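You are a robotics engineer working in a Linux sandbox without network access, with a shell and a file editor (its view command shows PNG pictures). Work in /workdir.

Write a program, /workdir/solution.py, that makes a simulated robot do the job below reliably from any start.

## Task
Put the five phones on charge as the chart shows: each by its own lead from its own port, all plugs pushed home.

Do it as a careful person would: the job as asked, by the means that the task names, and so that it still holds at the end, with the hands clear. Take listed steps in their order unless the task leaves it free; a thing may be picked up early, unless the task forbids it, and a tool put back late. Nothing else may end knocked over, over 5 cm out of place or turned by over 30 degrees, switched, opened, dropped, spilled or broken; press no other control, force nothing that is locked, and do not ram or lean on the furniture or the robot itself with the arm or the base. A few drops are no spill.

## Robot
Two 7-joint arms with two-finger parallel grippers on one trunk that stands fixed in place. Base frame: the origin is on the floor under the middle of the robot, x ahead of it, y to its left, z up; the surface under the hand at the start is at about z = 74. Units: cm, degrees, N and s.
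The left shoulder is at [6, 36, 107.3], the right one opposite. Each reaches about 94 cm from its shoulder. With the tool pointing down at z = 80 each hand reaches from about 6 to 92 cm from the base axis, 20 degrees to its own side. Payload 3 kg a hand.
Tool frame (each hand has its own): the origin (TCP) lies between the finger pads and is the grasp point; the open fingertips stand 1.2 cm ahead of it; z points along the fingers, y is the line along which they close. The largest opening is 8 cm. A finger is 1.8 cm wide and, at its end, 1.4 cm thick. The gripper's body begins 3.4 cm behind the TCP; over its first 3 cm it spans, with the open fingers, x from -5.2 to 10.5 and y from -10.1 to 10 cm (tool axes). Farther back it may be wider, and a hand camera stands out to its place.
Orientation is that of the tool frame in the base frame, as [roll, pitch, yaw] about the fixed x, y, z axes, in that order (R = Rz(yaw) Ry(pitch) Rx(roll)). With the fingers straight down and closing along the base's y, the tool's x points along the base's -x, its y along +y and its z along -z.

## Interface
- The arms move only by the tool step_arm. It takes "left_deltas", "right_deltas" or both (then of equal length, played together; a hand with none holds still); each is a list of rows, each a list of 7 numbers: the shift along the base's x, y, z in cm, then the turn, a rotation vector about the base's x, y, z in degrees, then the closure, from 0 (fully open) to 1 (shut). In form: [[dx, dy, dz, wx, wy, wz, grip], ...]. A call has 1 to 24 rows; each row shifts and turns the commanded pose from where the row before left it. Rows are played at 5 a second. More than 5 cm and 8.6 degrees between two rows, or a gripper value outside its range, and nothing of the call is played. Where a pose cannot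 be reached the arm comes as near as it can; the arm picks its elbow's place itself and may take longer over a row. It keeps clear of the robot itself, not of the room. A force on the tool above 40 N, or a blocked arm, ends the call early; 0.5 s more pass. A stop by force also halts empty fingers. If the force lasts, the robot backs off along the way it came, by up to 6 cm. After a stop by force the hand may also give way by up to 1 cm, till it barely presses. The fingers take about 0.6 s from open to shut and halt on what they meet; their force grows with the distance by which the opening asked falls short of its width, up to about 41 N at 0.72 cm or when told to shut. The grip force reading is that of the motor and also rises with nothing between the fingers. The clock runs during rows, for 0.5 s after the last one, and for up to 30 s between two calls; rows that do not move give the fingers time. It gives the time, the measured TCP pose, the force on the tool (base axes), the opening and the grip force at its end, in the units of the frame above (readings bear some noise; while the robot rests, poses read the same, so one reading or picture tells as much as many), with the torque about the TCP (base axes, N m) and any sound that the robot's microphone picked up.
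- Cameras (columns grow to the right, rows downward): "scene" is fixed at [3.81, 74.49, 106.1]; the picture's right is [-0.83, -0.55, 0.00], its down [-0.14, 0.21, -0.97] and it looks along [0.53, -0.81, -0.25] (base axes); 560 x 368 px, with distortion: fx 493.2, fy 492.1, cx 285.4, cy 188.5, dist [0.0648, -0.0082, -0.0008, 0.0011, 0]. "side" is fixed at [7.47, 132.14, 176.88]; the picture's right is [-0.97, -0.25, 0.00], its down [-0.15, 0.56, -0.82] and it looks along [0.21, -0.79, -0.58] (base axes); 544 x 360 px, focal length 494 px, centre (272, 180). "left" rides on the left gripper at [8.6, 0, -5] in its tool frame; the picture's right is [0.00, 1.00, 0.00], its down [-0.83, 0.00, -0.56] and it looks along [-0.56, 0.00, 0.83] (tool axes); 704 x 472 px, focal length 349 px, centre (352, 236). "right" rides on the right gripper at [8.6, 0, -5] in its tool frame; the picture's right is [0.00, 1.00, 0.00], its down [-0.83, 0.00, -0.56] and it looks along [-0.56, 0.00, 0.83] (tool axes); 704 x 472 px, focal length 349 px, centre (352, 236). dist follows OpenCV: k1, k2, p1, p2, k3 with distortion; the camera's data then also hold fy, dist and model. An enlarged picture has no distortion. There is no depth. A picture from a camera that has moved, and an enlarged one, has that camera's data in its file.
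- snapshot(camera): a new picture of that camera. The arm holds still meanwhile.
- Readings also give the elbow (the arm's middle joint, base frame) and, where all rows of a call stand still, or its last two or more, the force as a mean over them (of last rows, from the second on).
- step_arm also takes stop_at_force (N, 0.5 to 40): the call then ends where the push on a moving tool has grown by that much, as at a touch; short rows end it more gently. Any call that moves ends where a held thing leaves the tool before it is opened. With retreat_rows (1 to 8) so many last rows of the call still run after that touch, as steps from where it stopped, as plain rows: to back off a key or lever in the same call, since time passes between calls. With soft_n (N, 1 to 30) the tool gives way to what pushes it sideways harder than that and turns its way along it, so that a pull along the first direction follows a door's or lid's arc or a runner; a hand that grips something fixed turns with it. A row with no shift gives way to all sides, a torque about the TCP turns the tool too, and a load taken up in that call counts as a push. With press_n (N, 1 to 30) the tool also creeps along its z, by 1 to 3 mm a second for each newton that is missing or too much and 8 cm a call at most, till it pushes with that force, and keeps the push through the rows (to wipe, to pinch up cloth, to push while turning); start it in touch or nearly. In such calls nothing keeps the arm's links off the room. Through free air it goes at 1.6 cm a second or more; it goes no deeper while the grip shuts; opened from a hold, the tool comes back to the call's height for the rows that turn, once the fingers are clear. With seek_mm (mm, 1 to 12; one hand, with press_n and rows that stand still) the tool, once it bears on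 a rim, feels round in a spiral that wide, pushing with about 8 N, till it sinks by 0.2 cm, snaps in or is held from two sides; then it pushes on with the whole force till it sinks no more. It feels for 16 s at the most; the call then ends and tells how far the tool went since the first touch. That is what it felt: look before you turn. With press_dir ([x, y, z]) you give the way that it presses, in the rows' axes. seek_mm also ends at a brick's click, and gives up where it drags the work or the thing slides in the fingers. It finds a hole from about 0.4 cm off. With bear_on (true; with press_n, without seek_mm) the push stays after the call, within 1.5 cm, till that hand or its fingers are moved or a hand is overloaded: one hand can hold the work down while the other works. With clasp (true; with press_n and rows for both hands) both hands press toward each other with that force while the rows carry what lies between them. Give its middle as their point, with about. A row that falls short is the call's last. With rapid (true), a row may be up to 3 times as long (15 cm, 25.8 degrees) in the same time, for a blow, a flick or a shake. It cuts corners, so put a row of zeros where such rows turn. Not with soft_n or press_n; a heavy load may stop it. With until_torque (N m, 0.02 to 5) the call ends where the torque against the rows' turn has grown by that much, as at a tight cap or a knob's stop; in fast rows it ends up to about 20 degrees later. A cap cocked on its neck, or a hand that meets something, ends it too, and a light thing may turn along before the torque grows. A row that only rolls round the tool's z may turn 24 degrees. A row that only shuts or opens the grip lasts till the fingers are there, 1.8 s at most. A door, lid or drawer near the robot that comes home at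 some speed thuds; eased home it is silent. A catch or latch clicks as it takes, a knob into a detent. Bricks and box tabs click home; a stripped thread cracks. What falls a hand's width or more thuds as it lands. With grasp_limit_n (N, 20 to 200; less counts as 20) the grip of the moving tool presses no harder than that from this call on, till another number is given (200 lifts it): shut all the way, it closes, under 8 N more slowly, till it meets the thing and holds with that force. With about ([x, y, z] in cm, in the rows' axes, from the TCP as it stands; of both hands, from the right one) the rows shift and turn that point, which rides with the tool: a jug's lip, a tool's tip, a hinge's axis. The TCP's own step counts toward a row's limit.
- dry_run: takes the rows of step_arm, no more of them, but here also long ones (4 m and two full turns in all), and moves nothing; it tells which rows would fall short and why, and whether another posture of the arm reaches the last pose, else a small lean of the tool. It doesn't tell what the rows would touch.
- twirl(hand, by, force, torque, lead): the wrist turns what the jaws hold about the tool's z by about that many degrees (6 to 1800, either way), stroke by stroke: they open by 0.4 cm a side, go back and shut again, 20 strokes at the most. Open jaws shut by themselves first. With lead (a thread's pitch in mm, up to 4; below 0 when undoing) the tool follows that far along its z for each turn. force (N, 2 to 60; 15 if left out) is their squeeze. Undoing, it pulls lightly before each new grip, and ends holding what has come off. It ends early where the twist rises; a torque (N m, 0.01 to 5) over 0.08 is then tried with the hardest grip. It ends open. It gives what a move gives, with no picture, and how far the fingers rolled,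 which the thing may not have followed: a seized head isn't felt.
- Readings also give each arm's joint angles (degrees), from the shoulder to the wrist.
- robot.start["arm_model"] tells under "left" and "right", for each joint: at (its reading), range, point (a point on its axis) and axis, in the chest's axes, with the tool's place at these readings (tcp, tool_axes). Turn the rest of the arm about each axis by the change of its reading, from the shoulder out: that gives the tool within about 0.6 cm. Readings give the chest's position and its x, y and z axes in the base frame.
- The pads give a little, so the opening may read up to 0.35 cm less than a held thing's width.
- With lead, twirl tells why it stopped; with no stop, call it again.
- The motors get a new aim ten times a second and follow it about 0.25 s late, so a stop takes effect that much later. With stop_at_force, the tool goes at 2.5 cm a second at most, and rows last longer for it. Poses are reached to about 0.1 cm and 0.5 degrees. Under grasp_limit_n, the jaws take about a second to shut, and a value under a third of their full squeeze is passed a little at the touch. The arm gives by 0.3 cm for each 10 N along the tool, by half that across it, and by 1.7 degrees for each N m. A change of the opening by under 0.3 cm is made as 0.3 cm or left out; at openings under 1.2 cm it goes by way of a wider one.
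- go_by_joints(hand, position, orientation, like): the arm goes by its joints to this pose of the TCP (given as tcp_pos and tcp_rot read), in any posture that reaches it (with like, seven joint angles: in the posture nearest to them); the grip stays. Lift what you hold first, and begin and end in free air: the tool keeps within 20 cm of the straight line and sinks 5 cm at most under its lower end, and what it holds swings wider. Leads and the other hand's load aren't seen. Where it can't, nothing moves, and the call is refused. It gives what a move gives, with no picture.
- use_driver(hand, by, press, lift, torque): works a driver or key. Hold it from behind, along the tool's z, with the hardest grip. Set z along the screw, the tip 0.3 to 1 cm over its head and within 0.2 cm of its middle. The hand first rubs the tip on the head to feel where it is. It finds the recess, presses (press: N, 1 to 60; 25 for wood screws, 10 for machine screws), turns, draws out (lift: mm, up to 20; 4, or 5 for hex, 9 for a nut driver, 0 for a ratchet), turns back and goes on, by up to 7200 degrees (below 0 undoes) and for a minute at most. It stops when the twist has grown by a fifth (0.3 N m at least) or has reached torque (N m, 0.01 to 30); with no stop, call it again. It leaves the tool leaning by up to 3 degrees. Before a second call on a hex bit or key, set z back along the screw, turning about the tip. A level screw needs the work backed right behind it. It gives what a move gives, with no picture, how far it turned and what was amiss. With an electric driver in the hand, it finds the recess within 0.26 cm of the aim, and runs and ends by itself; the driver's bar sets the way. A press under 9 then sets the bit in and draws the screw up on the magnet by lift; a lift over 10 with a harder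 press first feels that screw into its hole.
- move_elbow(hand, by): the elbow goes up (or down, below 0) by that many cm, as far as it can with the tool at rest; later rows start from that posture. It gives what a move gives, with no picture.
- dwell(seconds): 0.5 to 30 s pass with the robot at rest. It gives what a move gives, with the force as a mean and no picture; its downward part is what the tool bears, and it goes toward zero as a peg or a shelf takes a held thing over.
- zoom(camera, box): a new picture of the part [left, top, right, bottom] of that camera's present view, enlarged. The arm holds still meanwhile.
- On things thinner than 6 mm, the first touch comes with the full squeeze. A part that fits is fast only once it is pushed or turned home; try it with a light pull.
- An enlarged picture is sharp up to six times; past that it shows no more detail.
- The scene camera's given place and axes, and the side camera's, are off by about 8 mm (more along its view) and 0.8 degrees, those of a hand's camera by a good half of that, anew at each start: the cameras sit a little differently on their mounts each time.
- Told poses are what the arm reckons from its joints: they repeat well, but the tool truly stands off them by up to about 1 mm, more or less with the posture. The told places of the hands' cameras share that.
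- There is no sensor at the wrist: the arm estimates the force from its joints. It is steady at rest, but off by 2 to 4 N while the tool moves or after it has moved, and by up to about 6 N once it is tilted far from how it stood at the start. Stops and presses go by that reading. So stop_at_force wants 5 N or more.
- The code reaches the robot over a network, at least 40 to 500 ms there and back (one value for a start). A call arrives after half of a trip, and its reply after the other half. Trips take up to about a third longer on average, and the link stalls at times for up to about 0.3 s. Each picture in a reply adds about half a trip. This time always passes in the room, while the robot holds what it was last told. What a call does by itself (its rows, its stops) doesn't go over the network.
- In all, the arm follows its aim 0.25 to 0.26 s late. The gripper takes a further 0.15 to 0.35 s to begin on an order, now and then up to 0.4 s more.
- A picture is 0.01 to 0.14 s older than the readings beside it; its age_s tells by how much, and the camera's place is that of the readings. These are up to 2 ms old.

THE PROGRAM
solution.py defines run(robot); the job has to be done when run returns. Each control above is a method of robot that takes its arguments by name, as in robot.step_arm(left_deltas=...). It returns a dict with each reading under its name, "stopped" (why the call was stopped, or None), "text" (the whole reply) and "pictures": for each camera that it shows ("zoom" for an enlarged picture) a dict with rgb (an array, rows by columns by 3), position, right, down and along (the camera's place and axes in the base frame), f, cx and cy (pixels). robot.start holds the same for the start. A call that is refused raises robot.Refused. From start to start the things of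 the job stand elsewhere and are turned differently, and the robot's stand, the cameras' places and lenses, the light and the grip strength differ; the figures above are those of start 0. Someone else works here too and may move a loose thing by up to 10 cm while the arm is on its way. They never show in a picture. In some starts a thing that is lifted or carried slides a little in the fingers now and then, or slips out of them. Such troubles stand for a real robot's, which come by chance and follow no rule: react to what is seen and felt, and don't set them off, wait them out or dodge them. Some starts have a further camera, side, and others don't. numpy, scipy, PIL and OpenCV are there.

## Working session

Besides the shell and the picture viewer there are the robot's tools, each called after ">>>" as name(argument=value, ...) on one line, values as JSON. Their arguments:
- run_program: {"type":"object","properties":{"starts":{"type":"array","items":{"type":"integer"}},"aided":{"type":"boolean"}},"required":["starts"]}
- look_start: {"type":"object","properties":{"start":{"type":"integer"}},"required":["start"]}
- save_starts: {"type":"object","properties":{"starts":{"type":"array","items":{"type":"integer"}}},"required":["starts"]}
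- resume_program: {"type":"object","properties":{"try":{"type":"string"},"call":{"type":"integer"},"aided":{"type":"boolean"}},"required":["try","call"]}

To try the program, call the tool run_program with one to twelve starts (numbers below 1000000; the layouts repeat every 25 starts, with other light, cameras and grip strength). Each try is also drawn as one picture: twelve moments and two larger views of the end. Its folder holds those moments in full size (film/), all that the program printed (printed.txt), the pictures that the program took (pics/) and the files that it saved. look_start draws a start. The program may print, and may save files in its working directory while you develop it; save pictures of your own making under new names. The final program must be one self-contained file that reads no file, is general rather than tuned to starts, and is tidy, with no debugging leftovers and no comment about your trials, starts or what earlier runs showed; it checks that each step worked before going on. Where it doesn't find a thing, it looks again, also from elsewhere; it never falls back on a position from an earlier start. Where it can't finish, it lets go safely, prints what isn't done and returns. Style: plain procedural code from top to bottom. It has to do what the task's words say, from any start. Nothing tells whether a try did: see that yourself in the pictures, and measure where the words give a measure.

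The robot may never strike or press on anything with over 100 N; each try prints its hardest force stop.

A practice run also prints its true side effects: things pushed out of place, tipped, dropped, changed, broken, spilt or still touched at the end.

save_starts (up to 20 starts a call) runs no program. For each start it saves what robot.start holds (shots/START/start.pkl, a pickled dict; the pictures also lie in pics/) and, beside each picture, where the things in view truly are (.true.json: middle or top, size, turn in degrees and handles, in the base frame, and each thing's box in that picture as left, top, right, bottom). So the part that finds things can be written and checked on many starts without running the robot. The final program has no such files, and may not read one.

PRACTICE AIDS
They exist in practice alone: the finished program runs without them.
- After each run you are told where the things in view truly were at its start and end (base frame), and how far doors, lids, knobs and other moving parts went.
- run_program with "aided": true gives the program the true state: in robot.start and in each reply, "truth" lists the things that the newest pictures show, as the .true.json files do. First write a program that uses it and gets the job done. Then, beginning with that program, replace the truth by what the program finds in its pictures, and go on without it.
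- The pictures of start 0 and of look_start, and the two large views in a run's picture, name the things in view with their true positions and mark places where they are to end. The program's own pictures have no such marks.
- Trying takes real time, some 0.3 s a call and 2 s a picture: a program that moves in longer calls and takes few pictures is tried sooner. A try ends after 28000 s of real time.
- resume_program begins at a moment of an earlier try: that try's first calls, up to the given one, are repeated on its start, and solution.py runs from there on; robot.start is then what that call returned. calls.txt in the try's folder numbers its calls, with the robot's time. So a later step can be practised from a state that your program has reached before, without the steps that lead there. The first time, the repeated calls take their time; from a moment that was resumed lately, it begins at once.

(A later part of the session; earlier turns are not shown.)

```bash
cd /workdir && sed -n 1,290p src/f_handle.py
```

```text
# ---------------------------------------------------------------- planning a hold

def hand_outline(opening):
    """Points on the fingers and on the underside of the gripper's body and camera, in the tool frame."""
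    fingers = [(x, sign * y, TIP - back) for back, thick in FINGER for x in (-0.95, 0, 0.95) for sign in (-1, 1)
               for y in opening / 2 + np.linspace(0, thick, 3)]
    body = [(x, y, -3.4) for x in np.linspace(-5.2, 3.5, 7) for y in np.linspace(-10.1, 10.1, 13)]
    camera = [(x, y, -3.7) for x in (5, 7, 9, 10.5) for y in (-3, 0, 3)]
    return np.array(fingers + body + camera)


def clearance(job, pose, opening):
    """Least distance of the hand from the fixtures and the seated plugs as it comes to pose along its fingers."""
    boxes = np.array(list(fixture_boxes(job)) + [seated_box(job, end, 3.0) for end in job.seated])
    turn = hand_turn(*pose[3:])
    points = np.concatenate([turn.apply(hand_outline(opening) - [0, 0, back]) for back in range(6)]) + pose[:3]
    boxes = boxes[(boxes[:, 0] < points.max(0) + 1).all(1) & (boxes[:, 1] > points.min(0) - 1).all(1)]
    outside = np.maximum(np.maximum(boxes[:, None, 0] - points, points - boxes[:, None, 1]), 0)
    return np.linalg.norm(outside, axis=2).min(initial=1.0)


def within_reach(job, hand, pose, spare=0.0):
    """Whether a hand can work at pose with its fingers down, and keep off the room's walls."""
    offset = from_shoulder(hand, pose)
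    return (NEAREST + spare < np.linalg.norm(offset) < FARTHEST - spare and abs(pose[1] - job.middle) < 50
            and -160 < SIDE[hand] * (pose[3] - bearing(offset)) < 140)


def covered(view, leads, points):
    """Which of the given points one of the leads covers."""
    return np.any([read_map(view, view.shares[lead], points) > 0.55 for lead in leads], axis=0)


def foreign(view, lead, points):
    """Share of the given points that leads other than this one cover; with no lead, that any lead covers."""
    return np.mean(covered(view, set(LEAD_TONES) - {lead}, points))


def touches_plugs(plugs, pose, opening):
    """Whether fingers that come down at pose and shut would meet one of the plugs."""
    for plug in plugs:
        offset = laid_out(plug.place, plug.yaw, np.linspace(-1.8, 2.0, 9), [-plug.width / 2, plug.width / 2]) - pose[:3]
        along, across = np.abs(offset @ heading(pose[3])), np.abs(offset @ heading(pose[3] + 90))
        if ((along < 1.05) & (across < opening / 2 + 1.55)).any():
            return True
    return False


def plug_hold(job, view, plug, hand, grips=GRIPS):
    """Hand pose and opening with which to take a plug by its sides, or None if something is in the way. Where another
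    lead lies beside the plug, the fingertips stay above it. A grip toward the nose only serves to move the plug."""
    if foreign(view, plug.lead, laid_out(plug.place, plug.yaw, np.linspace(-1.1, 1.1, 23), [-0.15, 0, 0.15])) > 0.08:
        return None
    others = [other for other in view.plugs if np.linalg.norm(other.place - plug.place) > 0.8]
    for ahead, yaw in product(grips, (plug.yaw, wrap(plug.yaw + 180))):
        place = plug.place + ahead * heading(plug.yaw)
        swept = laid_out(place, plug.yaw, np.linspace(-1, 1, 11), np.linspace(-1, 1, 21) * (plug.width / 2 + 0.8))
        lowest = OVER_CABLES if foreign(view, plug.lead, swept) > 0.008 else TABLE
        for spare, roll in ((1.0, 0), (0.6, 0), (0.6, 5), (0.6, -5)):
            pose, opening = pose_at(place, yaw, 0, roll), plug.width + spare
            low = TABLE + TIP + 0.1 + (opening / 2 + FINGER[0][1]) * np.sin(np.radians(abs(roll)))
            pose[2] = max(low, lowest)
            if (within_reach(job, hand, pose) and clearance(job, pose, opening) > 0.2
                    and not touches_plugs(others, pose, opening)):
                return SimpleNamespace(pose=pose, opening=opening, spare=low + 0.45 - pose[2], forward=yaw == plug.yaw,
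                                       seats=yaw == plug.yaw and ahead < 0)
    return None


def cable_spots(view, lead):
    """Points along the bare, fairly straight stretches of a lead, each with the cable's heading there."""
    own = view.points[view.shares[lead] > 0.5]
    spots, free = [], np.ones(len(own), bool)
    for plug in view.plugs:
        free &= np.linalg.norm(own - plug.place, axis=1) > 3.0
    while free.any():
        distance = np.linalg.norm(own - own[free.argmax()], axis=1)
        free &= distance > 0.7
        near = own[distance < 1.3]
        if len(near) * view.step ** 2 > 0.4:
            spread, axes = np.linalg.eigh(np.cov(near[:, :2].T))
            if spread[0] < 0.2 ** 2 and spread[1] > 0.55 ** 2:
                spots.append((near.mean(0), bearing(axes[:, 1])))
    return spots


def by_own_socket(job, lead, place):
    """Whether place lies where a lead comes down from one of its sockets, so that a pull there would reach it."""
    offsets = [place - job.sockets[end] for end in job.seated if end[0] == lead]
    return any(x > -12 and abs(y) < 5 for x, y, _ in offsets)


def off_charger(job, points):
    """How far points lie to the left of the charger's middle."""
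    return np.asarray(points)[..., 1] - job.ports[:, 1].mean()


def hook_way(job, place, near):
    """Points through which a cable is hooked from place: out toward the robot, along itself to its plug at near, and
    so far out there that the gripper's body will clear the charger."""
    along = np.sign(near[1] - place[1]) * max(abs(near[1] - place[1]) - 4.5, 0)
    last = min(place[0] - 5, job.front - (14 if abs(off_charger(job, near)) < 14.5 else 9))
    return place + np.array([[0, 0, 0], [-4.5, 0, 0], [-4.5, 0.8 * along, 0], [last - place[0], along, 0]])


def bare_table(view, place, yaw, sign):
    """How far to one side of a cable a fingertip finds the first bare table, or None."""
    across = np.arange(0.0, 4.5, 0.1)
    taken = covered(view, LEAD_TONES, laid_out(place, yaw, np.linspace(-1.05, 1.05, 11), sign * across)).sum(0)
    return next((across[k] for k in range(7, 28) if taken[k - 2:k + 16].sum() < 3), None)


def cable_options(job, view, lead, place, yaw, near):
    """The ways to get at a cable at one place, as (cost, way, pose, opening): pinched, or hooked from behind."""
    options, taut = [], [name for name, kind in job.seated if name != lead and kind == "oval"]
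    left, right = (bare_table(view, place, yaw, sign) for sign in (1, -1))
    if left and right:
        between = laid_out(place, yaw, np.linspace(-1.05, 1.05, 11), np.arange(-right, left, 0.1))
        cost = 2 * (left + right - PINCH_OPENING) + 14 * (foreign(view, lead, between) > 0.02)
        cost += 25 * covered(view, taut, between).any()
        middle = raised(pose_at(place + (left - right) / 2 * heading(yaw + 90)), TABLE + TIP)
        options = [(cost + abs(turn) / 60, "pinch", pose_at(middle[:3], turn), left + right)
                   for turn in (yaw, wrap(yaw + 180))]
    if place[0] > job.front - 10.5 and abs(heading(yaw)[1]) > 0.7:
        way = hook_way(job, place, near)
        swept = np.linspace(way[:-1], way[1:], 60)
        caught = covered(view, {name for name, _ in job.seated} - {lead}, swept).any()
        for beyond in (1.3, 0.9, 0.65, 0.5, 0.35):
            heel = np.array([place[0] + beyond, place[1], TABLE])
            crowd = 100 * foreign(view, None, laid_out(heel, 0, np.linspace(-0.3, 0.9, 9), np.linspace(-1.5, 1.5, 21)))
            for pitch in HOOK_PITCHES:
                pose = pose_at(heel - hand_turn(0, pitch).apply([0.9, 0, TIP]), 0, pitch)
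                options.append((crowd + 15 * caught - 2 * beyond + pitch - 17, "hook", pose, 0.0))
    return options


def cable_hold(job, view, lead, near, hands=HANDS):
    """The best way for one of the hands to get at a lead's cable close to the point near; or None. Where there is no
    room to spare, one at which the fingers may brush a phone will do, as they come down by feel."""
    options, tethered = [], any(end[0] == lead for end in job.seated)
    for place, yaw in cable_spots(view, lead):
        distance = np.linalg.norm(place - near)
        if not (tethered and (distance > 20 or by_own_socket(job, lead, place))):
            tried = sum(ramp(np.linalg.norm(place - spot), 4.5, 1.0) for spot in job.missed)
            detour = distance + tethered * max(distance - 9, 0) + 4 * tried + job.chance.uniform(0, 1)
            options += [(detour + cost, place, *rest)
                        for cost, *rest in cable_options(job, view, lead, place, yaw, near)]
    options.sort(key=lambda option: option[0])
    for give in (0.0, 0.15, 0.3):
        for _, place, way, pose, opening in options:
            able = [hand for hand in hands_for(pose) if hand in hands and within_reach(job, hand, pose)]
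            if (able and clearance(job, pose - [give, 0, 0, 0, 0, 0], opening) > 0.15
                    and not touches_plugs(view.plugs, pose, opening)):
                return SimpleNamespace(hand=able[0], place=place, way=way, pose=pose, opening=opening)
    return None


def hands_for(*poses):
    """The hands, the one on whose side the poses lie first."""
    return HANDS if sum(pose[1] for pose in poses) > 0 else HANDS[::-1]


def rank(job, end):
    """Order of work, which keeps seated leads off loose plugs and from being wound round one another."""
    phone = off_charger(job, job.sockets[end[0], "oval"])
    if end[1] == "oval":
        return (2 if phone > 0 else 3) + abs(phone) / 200
    return (1 if phone > 0 else 0) - np.sign(phone) * off_charger(job, job.sockets[end]) / 100


def too_close(job, plug):
    """Whether a plug lies so close to the phones or the charger that a hand will hardly get at it."""
    pose = raised(pose_at(plug.place - GRIP_BACK * heading(plug.yaw), plug.yaw), TABLE + TIP + 0.1)
    return clearance(job, pose, plug.width + 0.6) < 0.4


def cover_risk(job, end, points):
    """How likely a plug at points is to be in the way of the cable that will run from this end's phone."""
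    socket = off_charger(job, job.sockets[end])
    aside = off_charger(job, points) * np.sign(socket)
    wake = (points[..., 0] > job.front - 13) & (aside > abs(socket) - 8) & (aside < abs(socket) + 4.5)
    return np.where(wake, 1.0, 0.3 * ((aside > -5) & (aside < abs(socket) + 1)))


def place_cost(job, end, near, points):
    """What speaks against places for a plug that lies at near, apart from the leads that are there now."""
    ahead, aside = points[..., 0] - job.front, off_charger(job, points)
    cost = 9.0 * ((ahead > -9) | ((ahead > -12) & (np.abs(aside) < 22)) | (points[..., 0] < job.edge + 5))
    cost += 1.5 * ramp(points[..., 0] - job.edge, 10, 5)
    if end[1] == "flat" and (end[0], "oval") in job.seated:
        return cost + 0.2 * np.linalg.norm(points - near, axis=-1)
    side = np.sign(off_charger(job, near if end[1] == "flat" else job.sockets[end]))
    cost += 0.5 * np.clip(13 - side * aside, 0, 12)
    earlier = [other for other in job.sockets if other != end and other[1] == end[1] == "oval"
               and (other in job.seated or rank(job, other) < rank(job, end))]
    if earlier:
        cost += 3 * np.max([cover_risk(job, other, points) for other in earlier], axis=0)
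    if (end[0], "flat") in job.seated:
        hub = np.array([job.front - 15, job.ports[:, 1].mean(), TABLE])
        length = max(np.linalg.norm(place - hub) for place in (near, job.sockets[end])) + 2
        return cost + 9 * (np.linalg.norm(points - hub, axis=-1) > length)
    return cost + 0.25 * np.maximum(side * (aside - off_charger(job, near)), 0)


def clear_place(job, view, end, near, hand, lead_by=np.zeros(3)):
    """A free patch of table for a plug, close to near; hand gets there, or lead_by away from there, and it can be
    taken from there to its socket."""
    taken = np.max([share for name, share in view.shares.items() if name != end[0]], axis=0) > 0.55
    points = view.points[::5, ::5]
    room = distance_transform_edt(~taken)[::5, ::5] * view.step
    distance = np.linalg.norm(points[..., :2] - near[:2], axis=2)
    crossed = distance * read_map(view, taken, np.linspace(near[:3], points, 50)[8:]).mean(0)
    cost = 0.1 * distance + 0.5 * crossed - np.interp(room, (0, 3, 6), (0, 3, 3.7)) + place_cost(job, end, near, points)
    cost += job.chance.uniform(0, 0.4, room.shape)
    for plug in view.plugs:
        cost += 2 * (plug.lead != end[0]) * ramp(np.linalg.norm(points - plug.place, axis=2), 9, 4)
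    takers = [one for one in HANDS if within_reach(job, one, pose_at(job.sockets[end]))]
    places = points.reshape(-1, 3)[np.argsort(cost.ravel())]
    return next((place for place in places if within_reach(job, hand, pose_at(place + lead_by))
                 and any(within_reach(job, one, pose_at(place), 3.0) for one in takers)), places[0])


# ---------------------------------------------------------------- handling

def approach(job, hand, pose, opening):
    """Parks the other hand and brings this one from above to pose; True if it got there."""
    park(job, HANDS[hand == "left"])
    job.closure[hand] = 1.0 - opening / FULL_OPENING
    return swing(job, hand, raised(pose, TABLE + 17)) and move(job, hand, pose, pace=3.0)


def close_look(job, hand, pose, opening, height):
    """A fine map of the table about pose, at that height, from a hand that then stands above it; or None."""
    look = raised(pose_at(pose[:3] + 4.0 * heading(pose[3]), pose[3]), TABLE + 8.6)
    look[0] = min(look[0], job.front + 2)
    if not approach(job, hand, kept_in_reach(hand, look), opening):
        return None
    close = top_view(job, [picture(job, hand)], pose[:2] - 8, pose[:2] + 8, 0.05, height)
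    close.plugs = find_plugs(close)
    return close


def lower(job, hand, pose):
    """Brings the fingers down along their length to pose, or to what they touch before; gives the height left."""
    inward = np.r_[hand_turn(*pose[3:]).apply([0, 0, 1]), 0, 0, 0]
    if not move(job, hand, pose - 5.5 * inward):
        return np.inf
    if clearance(job, pose, FULL_OPENING * (1 - job.closure[hand])) > 0.8:
        move(job, hand, pose - 2.0 * inward, pace=2.0)
    move(job, hand, pose - 0.9 * inward, pace=0.5, stop_at_force=9)
    move(job, hand, pose, pace=0.2, stop_at_force=6)
    return hand_pose(job, hand)[2] - pose[2]


def withdraw(job, hand):
    """Takes the hand up along its fingers, clear of everything on the table."""
    for pace in (3.0, 1.0, 1.0):
        pose = hand_pose(job, hand)
        inward = np.r_[hand_turn(*pose[3:]).apply([0, 0, 1]), 0, 0, 0]
        clear = pose - max(TABLE + 8 - pose[2], 0) * inward
        move(job, hand, clear, pose_at([clear[0], clear[1], TABLE + 16], clear[3]), pace=pace)
        if hand_pose(job, hand)[2] > TABLE + 11:
            return
        shift(job, hand, [-0.5, 0, 0], 0.25, stop_at_force=10)


def let_go(job, hand, back=0.0):
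    """Opens the fingers a little and takes the hand away, at first by so many cm toward the robot."""
    set_opening(job, hand, max(job.reading[hand + "_gripper_width"] + 0.6, 1.4))
    if back:
        shift(job, hand, [-back, 0, 0], 0.5)
    withdraw(job, hand)


def held_kind(job, hand, slack):
    """Which kind of plug the fingers hold squarely by its sides, if any."""
    width = job.reading[hand + "_gripper_width"]
    return next((kind for kind, size in PLUGS.items() if abs(width - size["held"]) < slack), None)


def holds_plug(job, hand):
    return job.reading[hand + "_gripper_width"] > 0.55


def grip_plug(job, hand, hold):
    """Shuts the fingers on a plug, higher up if a cable or the table spoils the hold."""
    for _ in range(2):
        if set_opening(job, hand, 0.0) < 1.0 or held_kind(job, hand, 0.035):
```

```bash
cd /workdir && sed -n 290,530p src/f_handle.py; cat src/g_run.py
```

```text
        if set_opening(job, hand, 0.0) < 1.0 or held_kind(job, hand, 0.035):
            return
        set_opening(job, hand, hold.opening)
        move(job, hand, raised(hold.pose, OVER_CABLES))
    set_opening(job, hand, 0.0)


def carry(job, hand, goal):
    """Carries what the hand holds over the other leads to above goal; True if it still holds it."""
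    width, start = job.reading[hand + "_gripper_width"], raised(hand_pose(job, hand), CARRY_Z)
    goal = raised(goal, CARRY_Z)
    way = [start] + [np.r_[min(pose[0], job.front - 6), pose[1:4], 0, 0] for pose in (start, goal)] + [goal]
    return move(job, hand, *way, pace=2.5) and abs(job.reading[hand + "_gripper_width"] - width) < 0.2


def lay_down(job, hand, place, yaw):
    """Puts the held plug on the table."""
    goal = pose_at([place[0], place[1], TABLE + TIP + 0.1], yaw)
    if carry(job, hand, goal) and move(job, hand, raised(goal, goal[2] + 2.5), pace=2.0):
        move(job, hand, goal, pace=0.3, stop_at_force=7)
    let_go(job, hand)


def draw_pinched(job, view, end, near, hand, start):
    """Slides a pinched cable a little along itself, then lifts it over to free table."""
    lead_by = (start[:3] - near) * [1, 1, 0]
    length = np.linalg.norm(lead_by)
    away = 4.0 * lead_by / length
    place = clear_place(job, view, end, near + away, hand, lead_by)
    trailing = 0.5 * max(length - 4, 0) * heading(bearing(place - near))
    drawn = raised(start + np.r_[min(away[0], 0), away[1], 0, 0, 0, 0], start[2] + 0.7)
    goal = raised(pose_at(place + lead_by + trailing, start[3]), start[2] + 0.7)
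    for pose in (drawn, goal):
        pose[0] = np.clip(pose[0], job.edge + 3, max(job.front - 6, start[0]))
    way = [drawn, raised(0.7 * drawn + 0.3 * goal, start[2] + 2.5), raised(goal, start[2] + 2.5), goal]
    way = [pose for pose in kept_in_reach(hand, way) if clearance(job, pose, PINCH_OPENING) > 0.15]
    for socket in (job.sockets[other] for other in job.seated if other[0] == end[0]):
        slack = max(np.linalg.norm(start[:3] - socket) + 1, 42 - 1.3 * length)
        way = [pose for pose in way if np.linalg.norm(pose[:3] - socket) < slack]
    move(job, hand, raised(start, drawn[2]), *way, pace=0.5, stop_at_force=9)


def drag_cable(job, view, end, near):
    """Draws a lead, by its cable, toward free table, so that the plug at near can be taken."""
    rough = cable_hold(job, view, end[0], near)
    if rough is None:
        return None
    hand = rough.hand
    close = close_look(job, hand, rough.pose, rough.opening, CABLE / 2)
    if close is None:
        return withdraw(job, hand)
    close.plugs += view.plugs
    hold = cable_hold(job, close, end[0], near, [hand])
    job.missed.append((hold or rough).place)
    if hold is None:
        return withdraw(job, hand)
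    job.closure[hand] = 1.0 - hold.opening / FULL_OPENING
    if lower(job, hand, hold.pose - [0, 0, 0.15, 0, 0, 0]) < (0.8 if hold.way == "hook" else 0.45):
        start = raised(hold.pose, hand_pose(job, hand)[2] + 0.06)
        if hold.way == "hook":
            way = [start + np.r_[point - hold.place, 0, 0, 0] for point in hook_way(job, hold.place, near)]
            move(job, hand, *kept_in_reach(hand, way), pace=0.5, stop_at_force=15)
        elif move(job, hand, start) and set_opening(job, hand, LIGHT_PINCH) < 1.0:
            draw_pinched(job, view, end, near, hand, start)
    if hold.way == "pinch":
        set_opening(job, hand, hold.opening)
    return withdraw(job, hand)


def push_phone_back(job, name, drawn_out):
    """Slides a phone that its lead has drawn out back into its rack, with a finger on each side of its socket."""
    home = pose_at(job.phones[name] + [-0.9, 0, -0.7])
    behind = home - [drawn_out + 1.2, 0, 0, 0, 0, 0]
    hand = max(hands_for(home), key=lambda hand: within_reach(job, hand, home))
    job.pushed_back += 1
    if approach(job, hand, raised(behind, TABLE + 9), 2.6) and move(job, hand, behind, pace=0.5, stop_at_force=8):
        move(job, hand, home + [0.8, 0, 0, 0, 0, 0], pace=0.2, stop_at_force=15)
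        shift(job, hand, [-0.8, 0, 0], 0.5)
    withdraw(job, hand)


def roll_flat(job, hand, end, hold):
    """Rolls a plug that stands on edge over under one fingertip, the way it leans, till both fingers wedge down its
    sides and so press it level; then grips it."""
    width = PLUGS[end[1]]["width"]
    middle = raised(pose_at(hold.pose[:3] - 0.25 * heading(hold.pose[3]), hold.pose[3]), TABLE + TIP)
    side = np.r_[heading(middle[3] + 90), 0, 0, 0]
    if min(clearance(job, middle + sign * 1.6 * side, width) for sign in (-1, 1)) < 0.15:
        return
    set_opening(job, hand, width + 0.6)
    pic = picture(job, hand, HELD_BOX)
    side *= np.sign(fit_held_plug(pic, pic, end[1], rolls=(-60, -40, 40, 60))[5]) * (1 if job.tries[end] % 3 else -1)
    over = raised(middle, middle[2] + width + 0.7)
    move(job, hand, over, over - ((width - WEDGE) / 2 + 0.55) * side)
    set_opening(job, hand, width - WEDGE)
    shift(job, hand, -1.4 * UP, 0.15, stop_at_force=5)
    for _ in range(4):
        if hand_pose(job, hand)[2] > middle[2] + 0.3:
            shift(job, hand, 0.7 * side[:3], 0.1, press_n=15)
    play(job, {hand: [still_row(job, hand)] * 6}, press_n=5)
    set_opening(job, hand, 0.0)


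def square_up(job, hand, kind, roll):
    """Levels a plug that its cable has twisted or tipped: holds it lightly and rolls it against the table."""
    pose = hand_pose(job, hand)
    set_opening(job, hand, PLUGS[kind]["width"] + 0.6)
    move(job, hand, raised(pose, TABLE + TIP + 0.36))
    set_opening(job, hand, PLUGS[kind]["width"] - WEDGE)
    aside = np.clip(0.03 * roll, -0.35, 0.35) * heading(pose[3] + 90)
    move(job, hand, raised(pose + np.r_[aside, 0, 0, 0], TABLE + TIP - 0.25), pace=0.1, stop_at_force=18)
    shift(job, hand, 0.25 * UP, 0.5)
    set_opening(job, hand, 0.0)


def measure_hold(job, hand, most_roll=12):
    """Pose in the fingers of a plug gripped on the table, and the camera's error in it; None if it lies askew."""
    for may_level in (True, False):
        kind = held_kind(job, hand, 0.08)
        if kind is None:
            return None
        pic = picture(job, hand, HELD_BOX)
        lying = TABLE + PLUGS[kind]["height"] / 2 - pic["pose"][2]
        held = fit_held_plug(pic, pic, kind, (GRIP_BACK, 0, lying + 0.1))
        askew = abs(held[5]) > most_roll or held[4] < -12
        if not (askew and may_level and clearance(job, pic["pose"], PLUGS[kind]["width"] + 0.6) > 0.3):
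            break
        square_up(job, hand, kind, held[5])
    drop = lying - held[2]
    error = np.median(job.drops[hand]) * SIGHT_LINE
    if abs(held[4]) < 2.1 and abs(drop - error[2]) < 0.18:
        job.drops[hand].append(drop)
        error = drop * SIGHT_LINE
    level = abs(held[4]) < 14 and abs(held[5]) < 22 and abs(held[1]) < 0.17 and abs(drop) < 0.7
    return (held + error, error) if level else None


def pick_up(job, hand, end, hold):
    """Grips a plug so that it can be plugged in; gives what measure_hold makes of the hold."""
    grip_plug(job, hand, hold)
    measured = measure_hold(job, hand)
    if measured is not None and not 0.0 < measured[0][0] < 0.7:
        better = hold.pose + np.r_[(measured[0][0] - 0.3) * heading(hold.pose[3]), 0, 0, 0]
        if clearance(job, better, hold.opening) > 0.15:
            set_opening(job, hand, hold.opening)
            hold.pose = better
            move(job, hand, raised(better, hand_pose(job, hand)[2]), pace=0.5)
            grip_plug(job, hand, hold)
            measured = measure_hold(job, hand)
    if measured is None and holds_plug(job, hand):
        roll_flat(job, hand, end, hold)
        measured = measure_hold(job, hand, 22)
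    return measured


def push(job, hand, depth, force):
    """Pushes the held plug straight ahead until it meets that force; True if it snapped home."""
    shift(job, hand, [depth, 0, 0], 0.1, stop_at_force=force)
    return "snap" in str(job.reading.get("heard"))


def aim(job, hand, end, ready, known, error):
    """Looks at the held plug and its socket; gives the hand's pose with the plug's nose at the hole, or None."""
    pics = [picture(job, hand, HELD_BOX) for pose in (ready + [-0.6, 0, 0.5, 0, 0, 0], ready)
            if move(job, hand, pose, pace=1.5)]
    if len(pics) < 2:
        return None
    first, pic = pics
    held = fit_held_plug(first, pic, end[1], (known - error)[:3]) + error
    slid = held - known
    if abs(slid[:3] @ [0.55, 0, 0.83]) < 0.05 and np.linalg.norm(slid[:3]) < 0.25 and abs(slid[4]) < 1.6:
        held[[0, 2, 4]] = known[[0, 2, 4]]
    if not (-0.3 < held[0] < 1.0 and -1.55 < held[2] < 0 and abs(held[4]) < 20 and abs(held[5]) < 27):
        return None
    point, clarity = sight_socket(pic, job.sockets[end] + 0.2 * UP, end[1], 0.35)
    hole = np.array(job.sockets[end])
    if clarity > 2.0:
        hole[1] = point[1]
    middle = hole - (BODY / 2 + PLUGS[end[1]]["nose"]) * heading(0)
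    for share in (0.8, 0.6, 0.4):
        level = (0, -held[4], -share * held[5] * (abs(held[5]) > 7))
        touch = pose_at(middle - turned(*level).apply(held[:3]), *level)
        if clearance(job, touch, PLUGS[end[1]]["held"]) > 0:
            break
    return touch + hand_pose(job, hand) - pic["pose"]


def plug_in(job, hand, end, held, error):
    """Takes the held plug to its socket and pushes it home; True if it snapped in. Each miss shifts the next aim."""
    nose = PLUGS[end[1]]["nose"]
    ready = pose_at(job.sockets[end] - [held[0] + BODY / 2 + nose + 1.3, 0, held[2]])
    if not carry(job, hand, ready - [0.8, 0, 0, 0, 0, 0]):
        return False
    for probe in PROBES if job.tries[end] % 3 else PROBES[1:]:
        touch = aim(job, hand, end, ready, held, error)
        if touch is None or not held_kind(job, hand, 0.1):
            return False
        if not move(job, hand, touch + [-0.45, *probe, 0, 0, 0], pace=1.0):
            return False
        if push(job, hand, 2.3, 20) or (hand_pose(job, hand)[0] - touch[0] > 0.17 and push(job, hand, 1.5, 30)):
            job.snapped.add(end)
            job.seated.add(end)
            return True
        beyond = hand_pose(job, hand)[0] - touch[0]
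        shift(job, hand, [-0.6 - beyond, 0, 0], 0.5)
        if beyond > 0.45:
            return False
    job.tries[end] += 2
    return False


def take_turn(job, view, end, plug, hand, seat):
    """Looks closely at a plug and picks it up; plugs it in if seat, else lays it where it is easy to take."""
    lead, hold = end[0], plug_hold(job, view, plug, hand)
    close = close_look(job, hand, hold.pose, hold.opening, 0.6)
    seen = [one for one in (close.plugs if close else [])
            if one.lead == lead and np.linalg.norm(one.place - plug.place) < 2]
    hold = plug_hold(job, close, seen[0], hand) if seen else None
    if hold is not None:
        job.closure[hand] = 1.0 - hold.opening / FULL_OPENING
    if hold is None or lower(job, hand, hold.pose) > hold.spare:
        job.hemmed_in = end if seen or job.tries[end] % 2 == 0 else None
        return withdraw(job, hand)
    if seat and hold.seats and within_reach(job, hand, pose_at(job.sockets[end])):
        measured = pick_up(job, hand, end, hold)
        end = (lead, held_kind(job, hand, 0.08) if measured else end[1])
        if measured and end not in job.seated and plug_in(job, hand, end, *measured):
            return let_go(job, hand, 0.4)
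    else:
        grip_plug(job, hand, hold)
    if not holds_plug(job, hand):
        return let_go(job, hand)
    place = clear_place(job, view, end, hold.pose[:3], hand)
    outward = np.clip(bearing(place - [job.edge, job.middle, 0]), -80, 80)
    return lay_down(job, hand, place, outward if hold.forward else np.sign(hold.pose[3] or 1) * 100)


# ---------------------------------------------------------------- checking the seats

def seat_gap(pic, socket, kind):
    """How far a plug's body stands off its socket's face, in a picture taken along that face. The face is found by
    its own edge and, in a phone, by that of the screen, a border's width behind it."""
    step, half = 0.01, PLUGS[kind]["width"] / 2
    along, across = np.arange(-4.4, 1.5, step), np.arange(-half - 1.3, half + 1.3, step)
    pixels = project(pic, laid_out(socket + 0.4 * UP, 0, along, across))
    top = sample(pic["rgb"], np.clip(pixels, 0, np.subtract(pic["rgb"].shape[1::-1], 2)))
    top = cv2.GaussianBlur(np.log(top + 12), (0, 0), 1.5)
    body, beside = top[:, np.abs(across) < half + 0.4], top[:, np.abs(across) > half + 0.5].mean(1)
    outer, inner = (np.linalg.norm(np.gradient(part, axis=0), axis=1) for part in (top.mean(1), beside))
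    edges = np.sqrt(outer) * np.interp(along + PLUGS[kind]["border"], along, inner) * (np.abs(along) < 0.9)
    face = np.argmax((edges > 0.6 * edges.max()) & (edges >= np.roll(edges, -1)))
    inside = face - int(0.8 * BODY / step)
    plug = np.median(top[inside:inside + 60, np.abs(across) < 0.4], axis=(0, 1))
    alike = np.linalg.norm(body - plug, axis=2) < np.linalg.norm(body - np.median(beside[:inside], axis=0), axis=2)
    runs = np.cumprod(alike[inside::-1], axis=0).sum(0) * step
    shoulder = np.percentile(runs[runs > 0.2], 42) if (runs > 0.2).any() else np.inf
    return float((face - inside) * step + shoulder - BODY)


def look_at_seats(job):
    """Notes for each seated plug how far it stands out."""
    for end in sorted(job.seated, key=lambda end: job.sockets[end][1]):
        socket = job.sockets[end]
        hand = hands_for(socket)[0]
        pose = pose_at(socket + [0, -3.6 * SIDE[hand], 14.4], -90 * SIDE[hand])
        seen = approach(job, hand, pose, FULL_OPENING)
        job.gaps[end] = seat_gap(picture(job, hand, SEAT_BOX), socket, end[1]) if seen else np.inf


def press_home(job, end):
    """Takes a plug that a tug on its lead has eased out by its sides, and pushes it in again."""
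    pose = pose_at(job.sockets[end] + [-BODY / 2 - GRIP_BACK - 0.1, 0, 0.75])
    hand = hands_for(pose)[0]
    job.pressed[end] += 1
    if (approach(job, hand, raised(pose, TABLE + 9), PLUGS[end[1]]["width"] + 0.6)
            and move(job, hand, pose, pace=0.5, stop_at_force=8)):
        set_opening(job, hand, 0.0)
        if held_kind(job, hand, 0.1):
            push(job, hand, 1.5, 20)
        set_opening(job, hand, PLUGS[end[1]]["width"] + 0.6)
        shift(job, hand, [-0.4, 0, 0], 0.5)
    withdraw(job, hand)


# ---------------------------------------------------------------- the job

def loose_plugs(job, view):
    """The plug on the table that each end which isn't seated yet most likely is."""
    matched = {}
    for lead in LEAD_TONES:
        kinds = [kind for kind in PLUGS if (lead, kind) not in job.seated]
        plugs = [plug for plug in view.plugs if plug.lead == lead][:len(kinds)]
        if plugs:
            side = np.sign(off_charger(job, job.sockets[lead, "oval"]))
            misfit = [[(plug.width - PLUGS[kind]["width"]) ** 2 * (plug.width > 1.05)
                       + 0.04 * ((kind == "oval") != (side * off_charger(job, plug.place) > 0)) for kind in kinds]
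                      for plug in plugs]
            for i, j in zip(*linear_sum_assignment(misfit)):
                matched[lead, kinds[j]] = plugs[i]
    return matched


def stray_point(job, view, lead, plugs):
    """Where a plug that doesn't show will be: where its lead leaves the open table, or else where that is thickest."""
    share = view.shares[lead].astype(np.float32)
    own = cv2.blur(share, (3, 3)) > 0.55
    for end in ((lead, kind) for kind in PLUGS):
        if end in job.seated or end in plugs:
            own &= np.linalg.norm(view.points - (plugs[end].place if end in plugs else job.sockets[end]), axis=2) > 9
    if not own.any():
        return None
    points, thick = view.points[own], cv2.GaussianBlur(share, (0, 0), 0.5 / view.step)[own]
    out = np.max([points[:, 0] - job.front, job.edge - points[:, 0], np.abs(points[:, 1] - job.middle) - 54], axis=0)
    point = points[np.argmax(out if out.max() > -3 and thick.max() < 0.5 else thick)]
    return point - [HANGING * (point[0] < job.edge + 1.5), 0, 0]


def able_hands(job, view, end, plugs, grips=GRIPS):
    """The hands that can take an end's plug as it lies, the best first."""
    if end not in plugs or end == job.hemmed_in:
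        return []
    socket = pose_at(job.sockets[end])
    holds = {hand: plug_hold(job, view, plugs[end], hand, grips) for hand in hands_for(plugs[end].place, socket)}
    return sorted((hand for hand in holds if holds[hand]),
                  key=lambda hand: (not holds[hand].seats, not within_reach(job, hand, socket)))


def tucked_in(job, view, end, plugs):
    """Whether an end's plug lies against or under the phones or the charger."""
    if end in plugs:
        return too_close(job, plugs[end])
    near = stray_point(job, view, end[0], plugs)
    return near is not None and near[0] > job.front - 3


def choose_end(job, view, plugs):
    """The end to work on, and whether it may go in yet. Plugs are first drawn out from the phones and the charger,
    and no cable is laid where another plug still lies."""
    waiting = [end for end in job.sockets if end not in job.seated and job.tries[end] < TRIES]
    waiting.sort(key=lambda end: rank(job, end) + 0.4 * max(job.tries[end] - 6, 0))
    first, fresh = waiting[0], [end for end in waiting if job.tries[end] < 5]
    for end in fresh:
        if tucked_in(job, view, end, plugs) and not able_hands(job, view, end, plugs, GRIPS[:1]):
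            return end, False
    if first[1] == "flat":
        return first, True
    rivals = [end for end in waiting if int(rank(job, end)) == int(rank(job, first))]
    risks = {end: {other: cover_risk(job, end, plugs[other].place)
                   for other in rivals if other != end and other in plugs} for end in rivals}
    free = [end for end in rivals if 1.0 not in risks[end].values()]
    if free:
        return min(free, key=lambda end: sum(risks[end].values()) + 0.7 * (not able_hands(job, view, end, plugs))), True
    return next(((end, False) for end in fresh if risks[first].get(end) == 1.0), (first, True))


def next_step(job, view):
    """Works on the end whose turn it is: plugs it in, or brings it to where it can be taken."""
    plugs = loose_plugs(job, view)
    end, seat = choose_end(job, view, plugs)
    if end in plugs and not able_hands(job, view, end, plugs):
        for other, plug in plugs.items():
            if (np.linalg.norm(plug.place - plugs[end].place) < 4.5 and job.tries[other] < 8
                    and able_hands(job, view, other, plugs)):
                end, seat = other, False
                break
    hands = able_hands(job, view, end, plugs)
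    job.tries[end] += 1
    job.hemmed_in = None
    if hands:
        take_turn(job, view, end, plugs[end], hands[0], seat)
        return
    near = plugs[end].place if end in plugs else stray_point(job, view, end[0], plugs)
    if near is not None:
        drag_cable(job, view, end, near)


def new_job(robot):
    """What is known about the robot and the bench; a lead's end is named (colour, "flat" or "oval")."""
    job = SimpleNamespace(robot=robot, reading=robot.start, chance=np.random.default_rng(0), lens={}, table={},
                          closure={}, mount={}, phones={}, resting={}, ports=None, chart=None, sockets={},
                          seated=set(), snapped=set(), tries=Counter(), hemmed_in=None, missed=[], pushed_back=0,
                          gaps={}, pressed=Counter(), drops={hand: [USUAL_DROP] for hand in HANDS})
    for hand in HANDS:
        pic = robot.start["pictures"][hand]
        job.lens[hand] = dict(f=pic["f"], cx=pic["cx"], cy=pic["cy"])
        job.closure[hand], job.mount[hand], job.table[hand] = 0.0, np.zeros(4), None
    return job


def work(job):
    """Looks at the table and takes one step, again and again, till every plug is home or has been given up."""
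    while True:
        view = overview(job)
        if view.drawn_out and job.pushed_back < TRIES:
            push_phone_back(job, *view.drawn_out.popitem())
        elif any(end not in job.seated and job.tries[end] < TRIES for end in job.sockets):
            next_step(job, view)
        else:
            look_at_seats(job)
            proud = [end for end in sorted(job.seated) if job.gaps[end] > SNUG and job.pressed[end] < PRESSES]
            if not proud:
                return
            for end in proud:
                press_home(job, end)


def run(robot):
    job = new_job(robot)
    missing = survey(job)
    if missing:
        print(f"Not done: no phone is on charge, because I could not find {missing}.")
        return
    for _ in range(FAULTS):
        try:
            work(job)
            break
        except Exception as fault:
            print(f"A step broke off ({fault!r}), so I let go and look again.")
            for hand in HANDS:
                let_go(job, hand)
    for hand in HANDS:
        park(job, hand)
    for lead, kind in job.sockets:
        if (lead, kind) not in job.seated or job.gaps.get((lead, kind), np.inf) > PROUD:
            print(f"Not done: the {kind} plug of the {lead} lead does not show as home in its socket.")
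```

```bash
cd /workdir && cat dev.py && python3 build.py resume runs/046_start13418 660
```

```text
# ================= development hooks
import traceback, pickle, time, functools
np.set_printoptions(precision=2,suppress=True,linewidth=200)
DEV=SimpleNamespace(n=0,job=None,calls=0,log=open('log.txt','w'),save=True)
def say(*a):
    print(f"[{DEV.calls} {DEV.job.reading['t']:.0f}]",*a,file=DEV.log,flush=True)
def keep(fname, obj):
    if DEV.save: pickle.dump(obj, open(fname+'.pkl','wb'))
class Spy:
    def __init__(s, robot): s.r=robot; s.truth={}; s.last={}; s.Refused=robot.Refused; s.start=robot.start; s.e=0
    def __getattr__(s, n):
        f=getattr(s.r,n)
        def g(**k):
            try: r=f(**k)
            except s.Refused as e: say('      REFUSED',n,str(e)[:150]); DEV.calls+=1; raise
            DEV.calls+=1
            if n in('snapshot','zoom'):
                s.last={t['name']:t for t in r.get('truth') or []}; s.truth.update(s.last)
            if r.get('heard') and r['heard']!='snap': say('      HEARD',r['heard'])
            if r.get('stopped') and 'as was asked' not in r['stopped']: say('      STOPPED',r['stopped'][:90],[f.name for f in traceback.extract_stack() if f.name not in('g','play','move')][-2:],r['left_force'],r['right_force'])
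            elif r.get('stopped') and any(f.name in('draw_pinched','drag_cable') for f in traceback.extract_stack()[-4:]): say('      touch',r['stopped'][:40])
            if n=='move_elbow': say('      RAISED',k['hand'],DEV.job.reading[k['hand']+'_elbow'],r[k['hand']+'_elbow'])
            if n=='step_arm':
                if 'short' in r['text']: say('      SHORT',[l for l in r['text'].split('\n') if 'short' in l][0][:200])
                for h in HANDS:
                    e=r[h+'_elbow']
                    if e[2]<108 or (e[1]<-50 and abs(e[1]-s.e)>2): say('      ELBOW',h,e,r[h+'_tcp_pos']); s.e=e[1]
            return r
        return g
def state(job): return {k:v for k,v in vars(job).items() if k not in('robot','reading')}
def rel(p):
    p=np.array(p,float); p[:3]-=[DEV.job.front,DEV.job.middle,TABLE]; return p
def hook(name, before=None, after=None):
    f=globals()[name]
    def g(*a,**k):
        if before: before(*a,**k)
        r=f(*a,**k)
        if after: after(r,*a,**k)
        return r
    globals()[name]=g
def _pic(r,job,hand,box=None):
    keep(f'p{DEV.calls:03d}_{hand}',dict(r,truth=job.robot.last,hand=hand_pose(job,hand)))
hook('picture',after=_pic)
def _over(r,job):
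    keep(f's{DEV.calls:03d}',state(job))
    say('overview seated',len(job.seated),' '.join(f"{p.lead[0]}({rel(p.place)[0]:.0f},{rel(p.place)[1]:.0f},{p.yaw:.0f},{p.width:.1f})" for p in r.plugs),'|',' '.join(f"{n[0]}{n.split()[1][0].upper()}{t['foot_top_z'][1]-t['foot_top_z'][0]:.1f}" for n,t in job.robot.truth.items() if 'plug' in n and t['foot_top_z'][1]-t['foot_top_z'][0]>1.12))
hook('overview',after=_over)
def _surv(r,job):
    say('survey',r,job.mount,job.chart); say('  front',getattr(job,'front',0),getattr(job,'middle',0),getattr(job,'edge',0))
    if not r: say('  ',{k:(round(v[0],2),round(v[1],2)) for k,v in job.phones.items()}.__repr__().replace('np.float64',''),job.ports[[0,4],:2].ravel())
hook('survey',after=_surv)
hook('take_turn',before=lambda job,view,end,plug,hand,seat: say('TURN',end,hand,'try',job.tries[end],seat))
hook('drag_cable',before=lambda job,view,end,near: say('DRAG',*end,rel(near)))
hook('cable_hold',after=lambda r,*a: say('   hold' if len(a)>4 or r is None else '   rough',r and (r.hand,r.way,rel(r.pose)[[0,1,3]],round(float(np.linalg.norm(r.place-a[3])),1))))
hook('lower',after=lambda r,job,hand,pose: say('   lower',rel(pose),'left %.2f'%r,'HIGH' if abs(pose[2]-OVER_CABLES)<1e-6 else ''))
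hook('set_opening',after=lambda r,job,hand,o: o<0.5 and say('   width',r))
hook('lay_down',before=lambda job,hand,place,yaw: say('   LAY',rel(place),round(yaw)))
hook('clear_place',after=lambda r,*a: say('   place',rel(r)))
hook('push_phone_back',before=lambda job,name,d: say('PUSHBACK',name,round(d,1)))
def _gap(r,pic,socket,kind):
    t=[(n,t['centre'][0],t['yaw'],t['tilt']) for n,t in DEV.job.robot.last.items() if kind in n and abs(t['centre'][1]-socket[1])<1]
    say('GAP %.3f'%r,t); keep(f'g{DEV.calls:03d}',(pic,socket,kind,t))
hook('seat_gap',after=_gap)
hook('press_home',before=lambda job,end: (say('PRESS',end),setattr(DEV,'touch',pose_at(job.sockets[end]+[-1.5,0,0.75]))))
hook('square_up',before=lambda *a: say('   SQUARE'))
hook('roll_flat',after=lambda r,job,hand,*a: say('   FLATTEN True',job.reading[hand+'_gripper_width']))
class Capped(BaseException): pass
def _cap(job,view):
    if sum(job.tries.values())>=DEV.cap: raise Capped()
hook('next_step',before=_cap); DEV.cap=32
def _true(pose):
    return [(turned(*pose[3:]).inv().apply(np.array(t['centre'])-pose[:3])+[0.1*('oval' in n),0,0],t['tilt']-90) for n,t in DEV.job.robot.last.items() if 'plug' in n and np.linalg.norm(np.array(t['centre'])-pose[:3])<2]
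hook('fit_held_plug',after=lambda r,a,b,kind,*x,**k: say('   fit',r[[0,1,2,4,5]],str(_true(b['pose'])).replace('array','')))
hook('measure_hold',after=lambda r,job,hand,*a: say('   held',r and (r[0][[0,1,2,4]],round(float(r[1][2]),2)),job.reading[hand+'_gripper_force']))
def _ss(r,pic,place,kind,search):
    if search==0.35: say('   socket',(r[0]-place)[1:],'%.1f'%r[1])
hook('sight_socket',after=_ss)
def _aim(r,job,hand,end,ready,known,scale):
    DEV.touch=r
    if r is None: say('   AIM none')
    else: say('   aim',(r-ready)[[0,1,2,4]]-[1.3,0,0,0])
hook('aim',after=_aim)
hook('push',after=lambda r,job,hand,depth,force: say('   push',force,r,(hand_pose(job,hand)-DEV.touch)[:3],job.reading[hand+'_gripper_width']))
_new_job=new_job
def new_job(robot):
    DEV.job=_new_job(Spy(robot)); return DEV.job
_run=run
def run(robot):
    t0=time.time()
    try: _go(robot)
    except Capped: print('capped')
    job=DEV.job
    print('seated',len(job.seated),'turns',sum(job.tries.values()),'t',job.reading['t'],'real',round(time.time()-t0),'pressed',dict(job.pressed),'gaps',np.array(list(job.gaps.values())))
def _go(robot):
    if RESUME is None: _run(robot)
    else:
        job=DEV.job=SimpleNamespace(robot=Spy(robot),reading=robot.start,**pickle.loads(RESUME[1])); DEV.calls=RESUME[0]
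        job.missed=getattr(job,'missed',[]); job.pushed_back=0; job.hemmed_in=None; job.resting=getattr(job,'resting',{})
        job.reading=robot.dwell(seconds=0.5); DEV.calls+=1
        DEV.cap+=sum(job.tries.values())
        work(job)
1601 lines
```

>>> resume_program(try="046_start13418", call=660, aided=true)

```text
start 13418: the program ran to its end; ended at 1422 s after 154 calls; force stops 1, the hardest at 40 N; side effects: none; picture: runs/050_start13418/film.png
truly, at the start (base frame, cm): blue charging lead middle [62.8, 6.1, 74.3]; blue flat plug middle [68.4, -19.5, 74.4], turned -169.0 degrees; blue oval plug middle [57.9, 31.8, 74.4], turned 7.0 degrees; pink charging lead middle [63.1, -2.2, 74.4]; pink flat plug middle [67.0, 23.7, 74.7], turned -9.0 degrees; pink oval plug middle [59.7, -28.1, 74.4], turned 172.0 degrees; white charging lead middle [60.3, 9.6, 74.3]; white flat plug middle [57.1, -16.2, 74.4], turned 172.0 degrees; white oval plug middle [63.0, 35.4, 74.4], turned 3.0 degrees; orange charging lead middle [66.1, 7.0, 74.2]; orange flat plug middle [67.7, 33.0, 74.4], turned -3.0 degrees; orange oval plug middle [64.9, -18.9, 74.4], turned -176.0 degrees; green charging lead middle [51.0, -12.4, 74.2]; green flat plug middle [47.2, 13.6, 74.4], turned 9.0 degrees; green oval plug middle [55.0, -38.3, 74.4], turned -171.0 degrees; purple cased phone middle [78.8, -23.3, 77.2], turned -90.0 degrees
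truly, at the end (base frame, cm): blue charging lead middle [60.5, 10.0, 76.2]; blue flat plug middle [70.3, 9.7, 77.2], turned -90.0 degrees; blue oval plug middle [69.8, 19.9, 77.2], turned 90.0 degrees; pink charging lead middle [57.6, -3.7, 75.1]; pink flat plug middle [70.3, 6.1, 77.2], turned -90.0 degrees; pink oval plug middle [70.2, -14.9, 77.2], turned -90.0 degrees; white charging lead middle [60.8, 11.2, 75.9]; white flat plug middle [70.3, 2.5, 77.2], turned -90.0 degrees; white oval plug middle [70.2, 28.2, 77.2], turned -90.0 degrees; orange charging lead middle [57.2, -15.3, 75.4]; orange flat plug middle [70.3, -1.1, 77.2], turned -90.0 degrees; orange oval plug middle [63.0, -35.8, 74.7], turned -113.0 degrees; green charging lead middle [59.0, -10.0, 75.8]; green flat plug middle [70.3, -4.7, 77.1], turned -90.0 degrees; green oval plug middle [70.2, -23.3, 77.2], turned -90.0 degrees; red cased phone middle [78.8, 28.3, 77.2], turned -90.0 degrees
seated 9 turns 30 t 1421.1 real 462 pressed {('green', 'flat'): 1, ('orange', 'flat'): 1} gaps [0.   0.01 0.03 0.   0.01 0.03 0.01 0.04 0.04]
```

```bash
cd /workdir && cat runs/050_start13418/log.txt | cut -c1-220; cat sb.py | head -40
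```

```text
[665 1184] overview seated 9 o(-8,-31,-14,1.0) | oO1.5
[665 1184] TURN ('orange', 'oval') right try 15 True
[673 1199]    lower [ -7.74 -31.28   1.3  -15.     0.     0.  ] left -0.01 
[674 1200]    width 0.7
[674 1200]    held None 38.9
[676 1201]    fit [ 0.23  0.13 -0.52  1.   45.  ] [(([-0.02,  0.32, -0.53]), 0)]
[684 1219]    width 0.7
[684 1219]    FLATTEN True 0.7
[684 1219]    held None 38.8
[684 1219]    place [-10.08 -31.5    0.6 ]
[684 1219]    LAY [-10.08 -31.5    0.6 ] -59
[693 1234] overview seated 9 o(-10,-32,-25,1.0) | oO1.5
[693 1234] TURN ('orange', 'oval') right try 16 True
[701 1250]    lower [ -9.57 -31.66   1.3  -26.     0.     0.  ] left -0.04 
[702 1251]    width 0.73
[702 1251]    held None 39.3
[704 1252]    fit [ 0.23  0.12 -0.56  0.5  65.  ] [(([ 0.  ,  0.24, -0.54]), 0)]
[708 1258]       STOPPED stopped in row 7 (right hand): the force on the tool passed its limit at 40 N (the reading ['roll_flat', 'shift'] [1.0, -0.9, 0.9] [-1.7, -1.5, 0.4]
[711 1267]    width 0.75
[711 1267]    FLATTEN True 0.75
[711 1267]    held None 22.1
[711 1267]    place [ -9.58 -31.     0.6 ]
[711 1267]    LAY [ -9.58 -31.     0.6 ] -58
[716 1275]       HEARD thud
[720 1282] overview seated 9 o(-8,-34,-24,1.0) | oO1.5
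[724 1292] GAP 0.000 [('green oval plug', 70.2, -90.0, 90)]
[728 1296] GAP 0.010 [('pink oval plug', 70.2, -90.0, 90)]
[732 1302] GAP 0.170 [('green flat plug', 70.2, -94.0, 91)]
[736 1306] GAP 0.210 [('orange flat plug', 70.1, -87.0, 90)]
[740 1314] GAP 0.000 [('white flat plug', 70.3, -90.0, 90)]
[744 1318] GAP 0.020 [('pink flat plug', 70.3, -90.0, 91)]
[748 1322] GAP 0.010 [('blue flat plug', 70.3, -90.0, 89)]
[752 1328] GAP 0.050 [('blue oval plug', 69.8, 90.0, 90)]
[756 1333] GAP 0.040 [('white oval plug', 70.2, -90.0, 90)]
[756 1333] PRESS ('green', 'flat')
[761 1346]    width 1.51
[762 1348]    push 20 False [0.04 0.15 0.02] 1.51
[765 1353] PRESS ('orange', 'flat')
[770 1361]    width 1.51
[771 1364]    push 20 False [ 0.16  0.16 -0.04] 1.51
[778 1374] overview seated 9 o(-8,-34,-22,1.0) | oO1.5 gF1.2
[782 1383] GAP 0.000 [('green oval plug', 70.2, -90.0, 90)]
[786 1389] GAP 0.010 [('pink oval plug', 70.2, -90.0, 90)]
[790 1393] GAP 0.030 [('green flat plug', 70.3, -90.0, 93)]
[794 1397] GAP 0.000 [('orange flat plug', 70.3, -90.0, 89)]
[798 1405] GAP 0.010 [('white flat plug', 70.3, -90.0, 90)]
[802 1409] GAP 0.030 [('pink flat plug', 70.3, -90.0, 91)]
[806 1413] GAP 0.010 [('blue flat plug', 70.3, -90.0, 89)]
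[810 1417] GAP 0.040 [('blue oval plug', 69.8, 90.0, 90)]
[814 1421] GAP 0.040 [('white oval plug', 70.2, -90.0, 90)]
from cl import *
d=sys.argv[1]; ims=[]
for n in map(int,sys.argv[2:]):
    job=getjob(d,n); pics=[getpic(d,n-1),getpic(d,n)]
    pts=grid_points(np.arange(job.front+3,job.front-36,-0.13),np.arange(job.middle+48,job.middle-48,-0.13),74.4)
    a,b=(np.nan_to_num(sample(p['rgb'],project(p,pts))) for p in pics)
    im=np.ascontiguousarray(np.where(pts[...,1:2]>job.middle,a,b).astype(np.uint8)); cv2.putText(im,str(n),(5,25),0,0.8,(255,0,0),2); ims.append(im)
while len(ims)%2: ims.append(ims[0]*0)
Image.fromarray(np.vstack([np.hstack(ims[k:k+2]) for k in range(0,len(ims),2)])).save('view/a.png')
```

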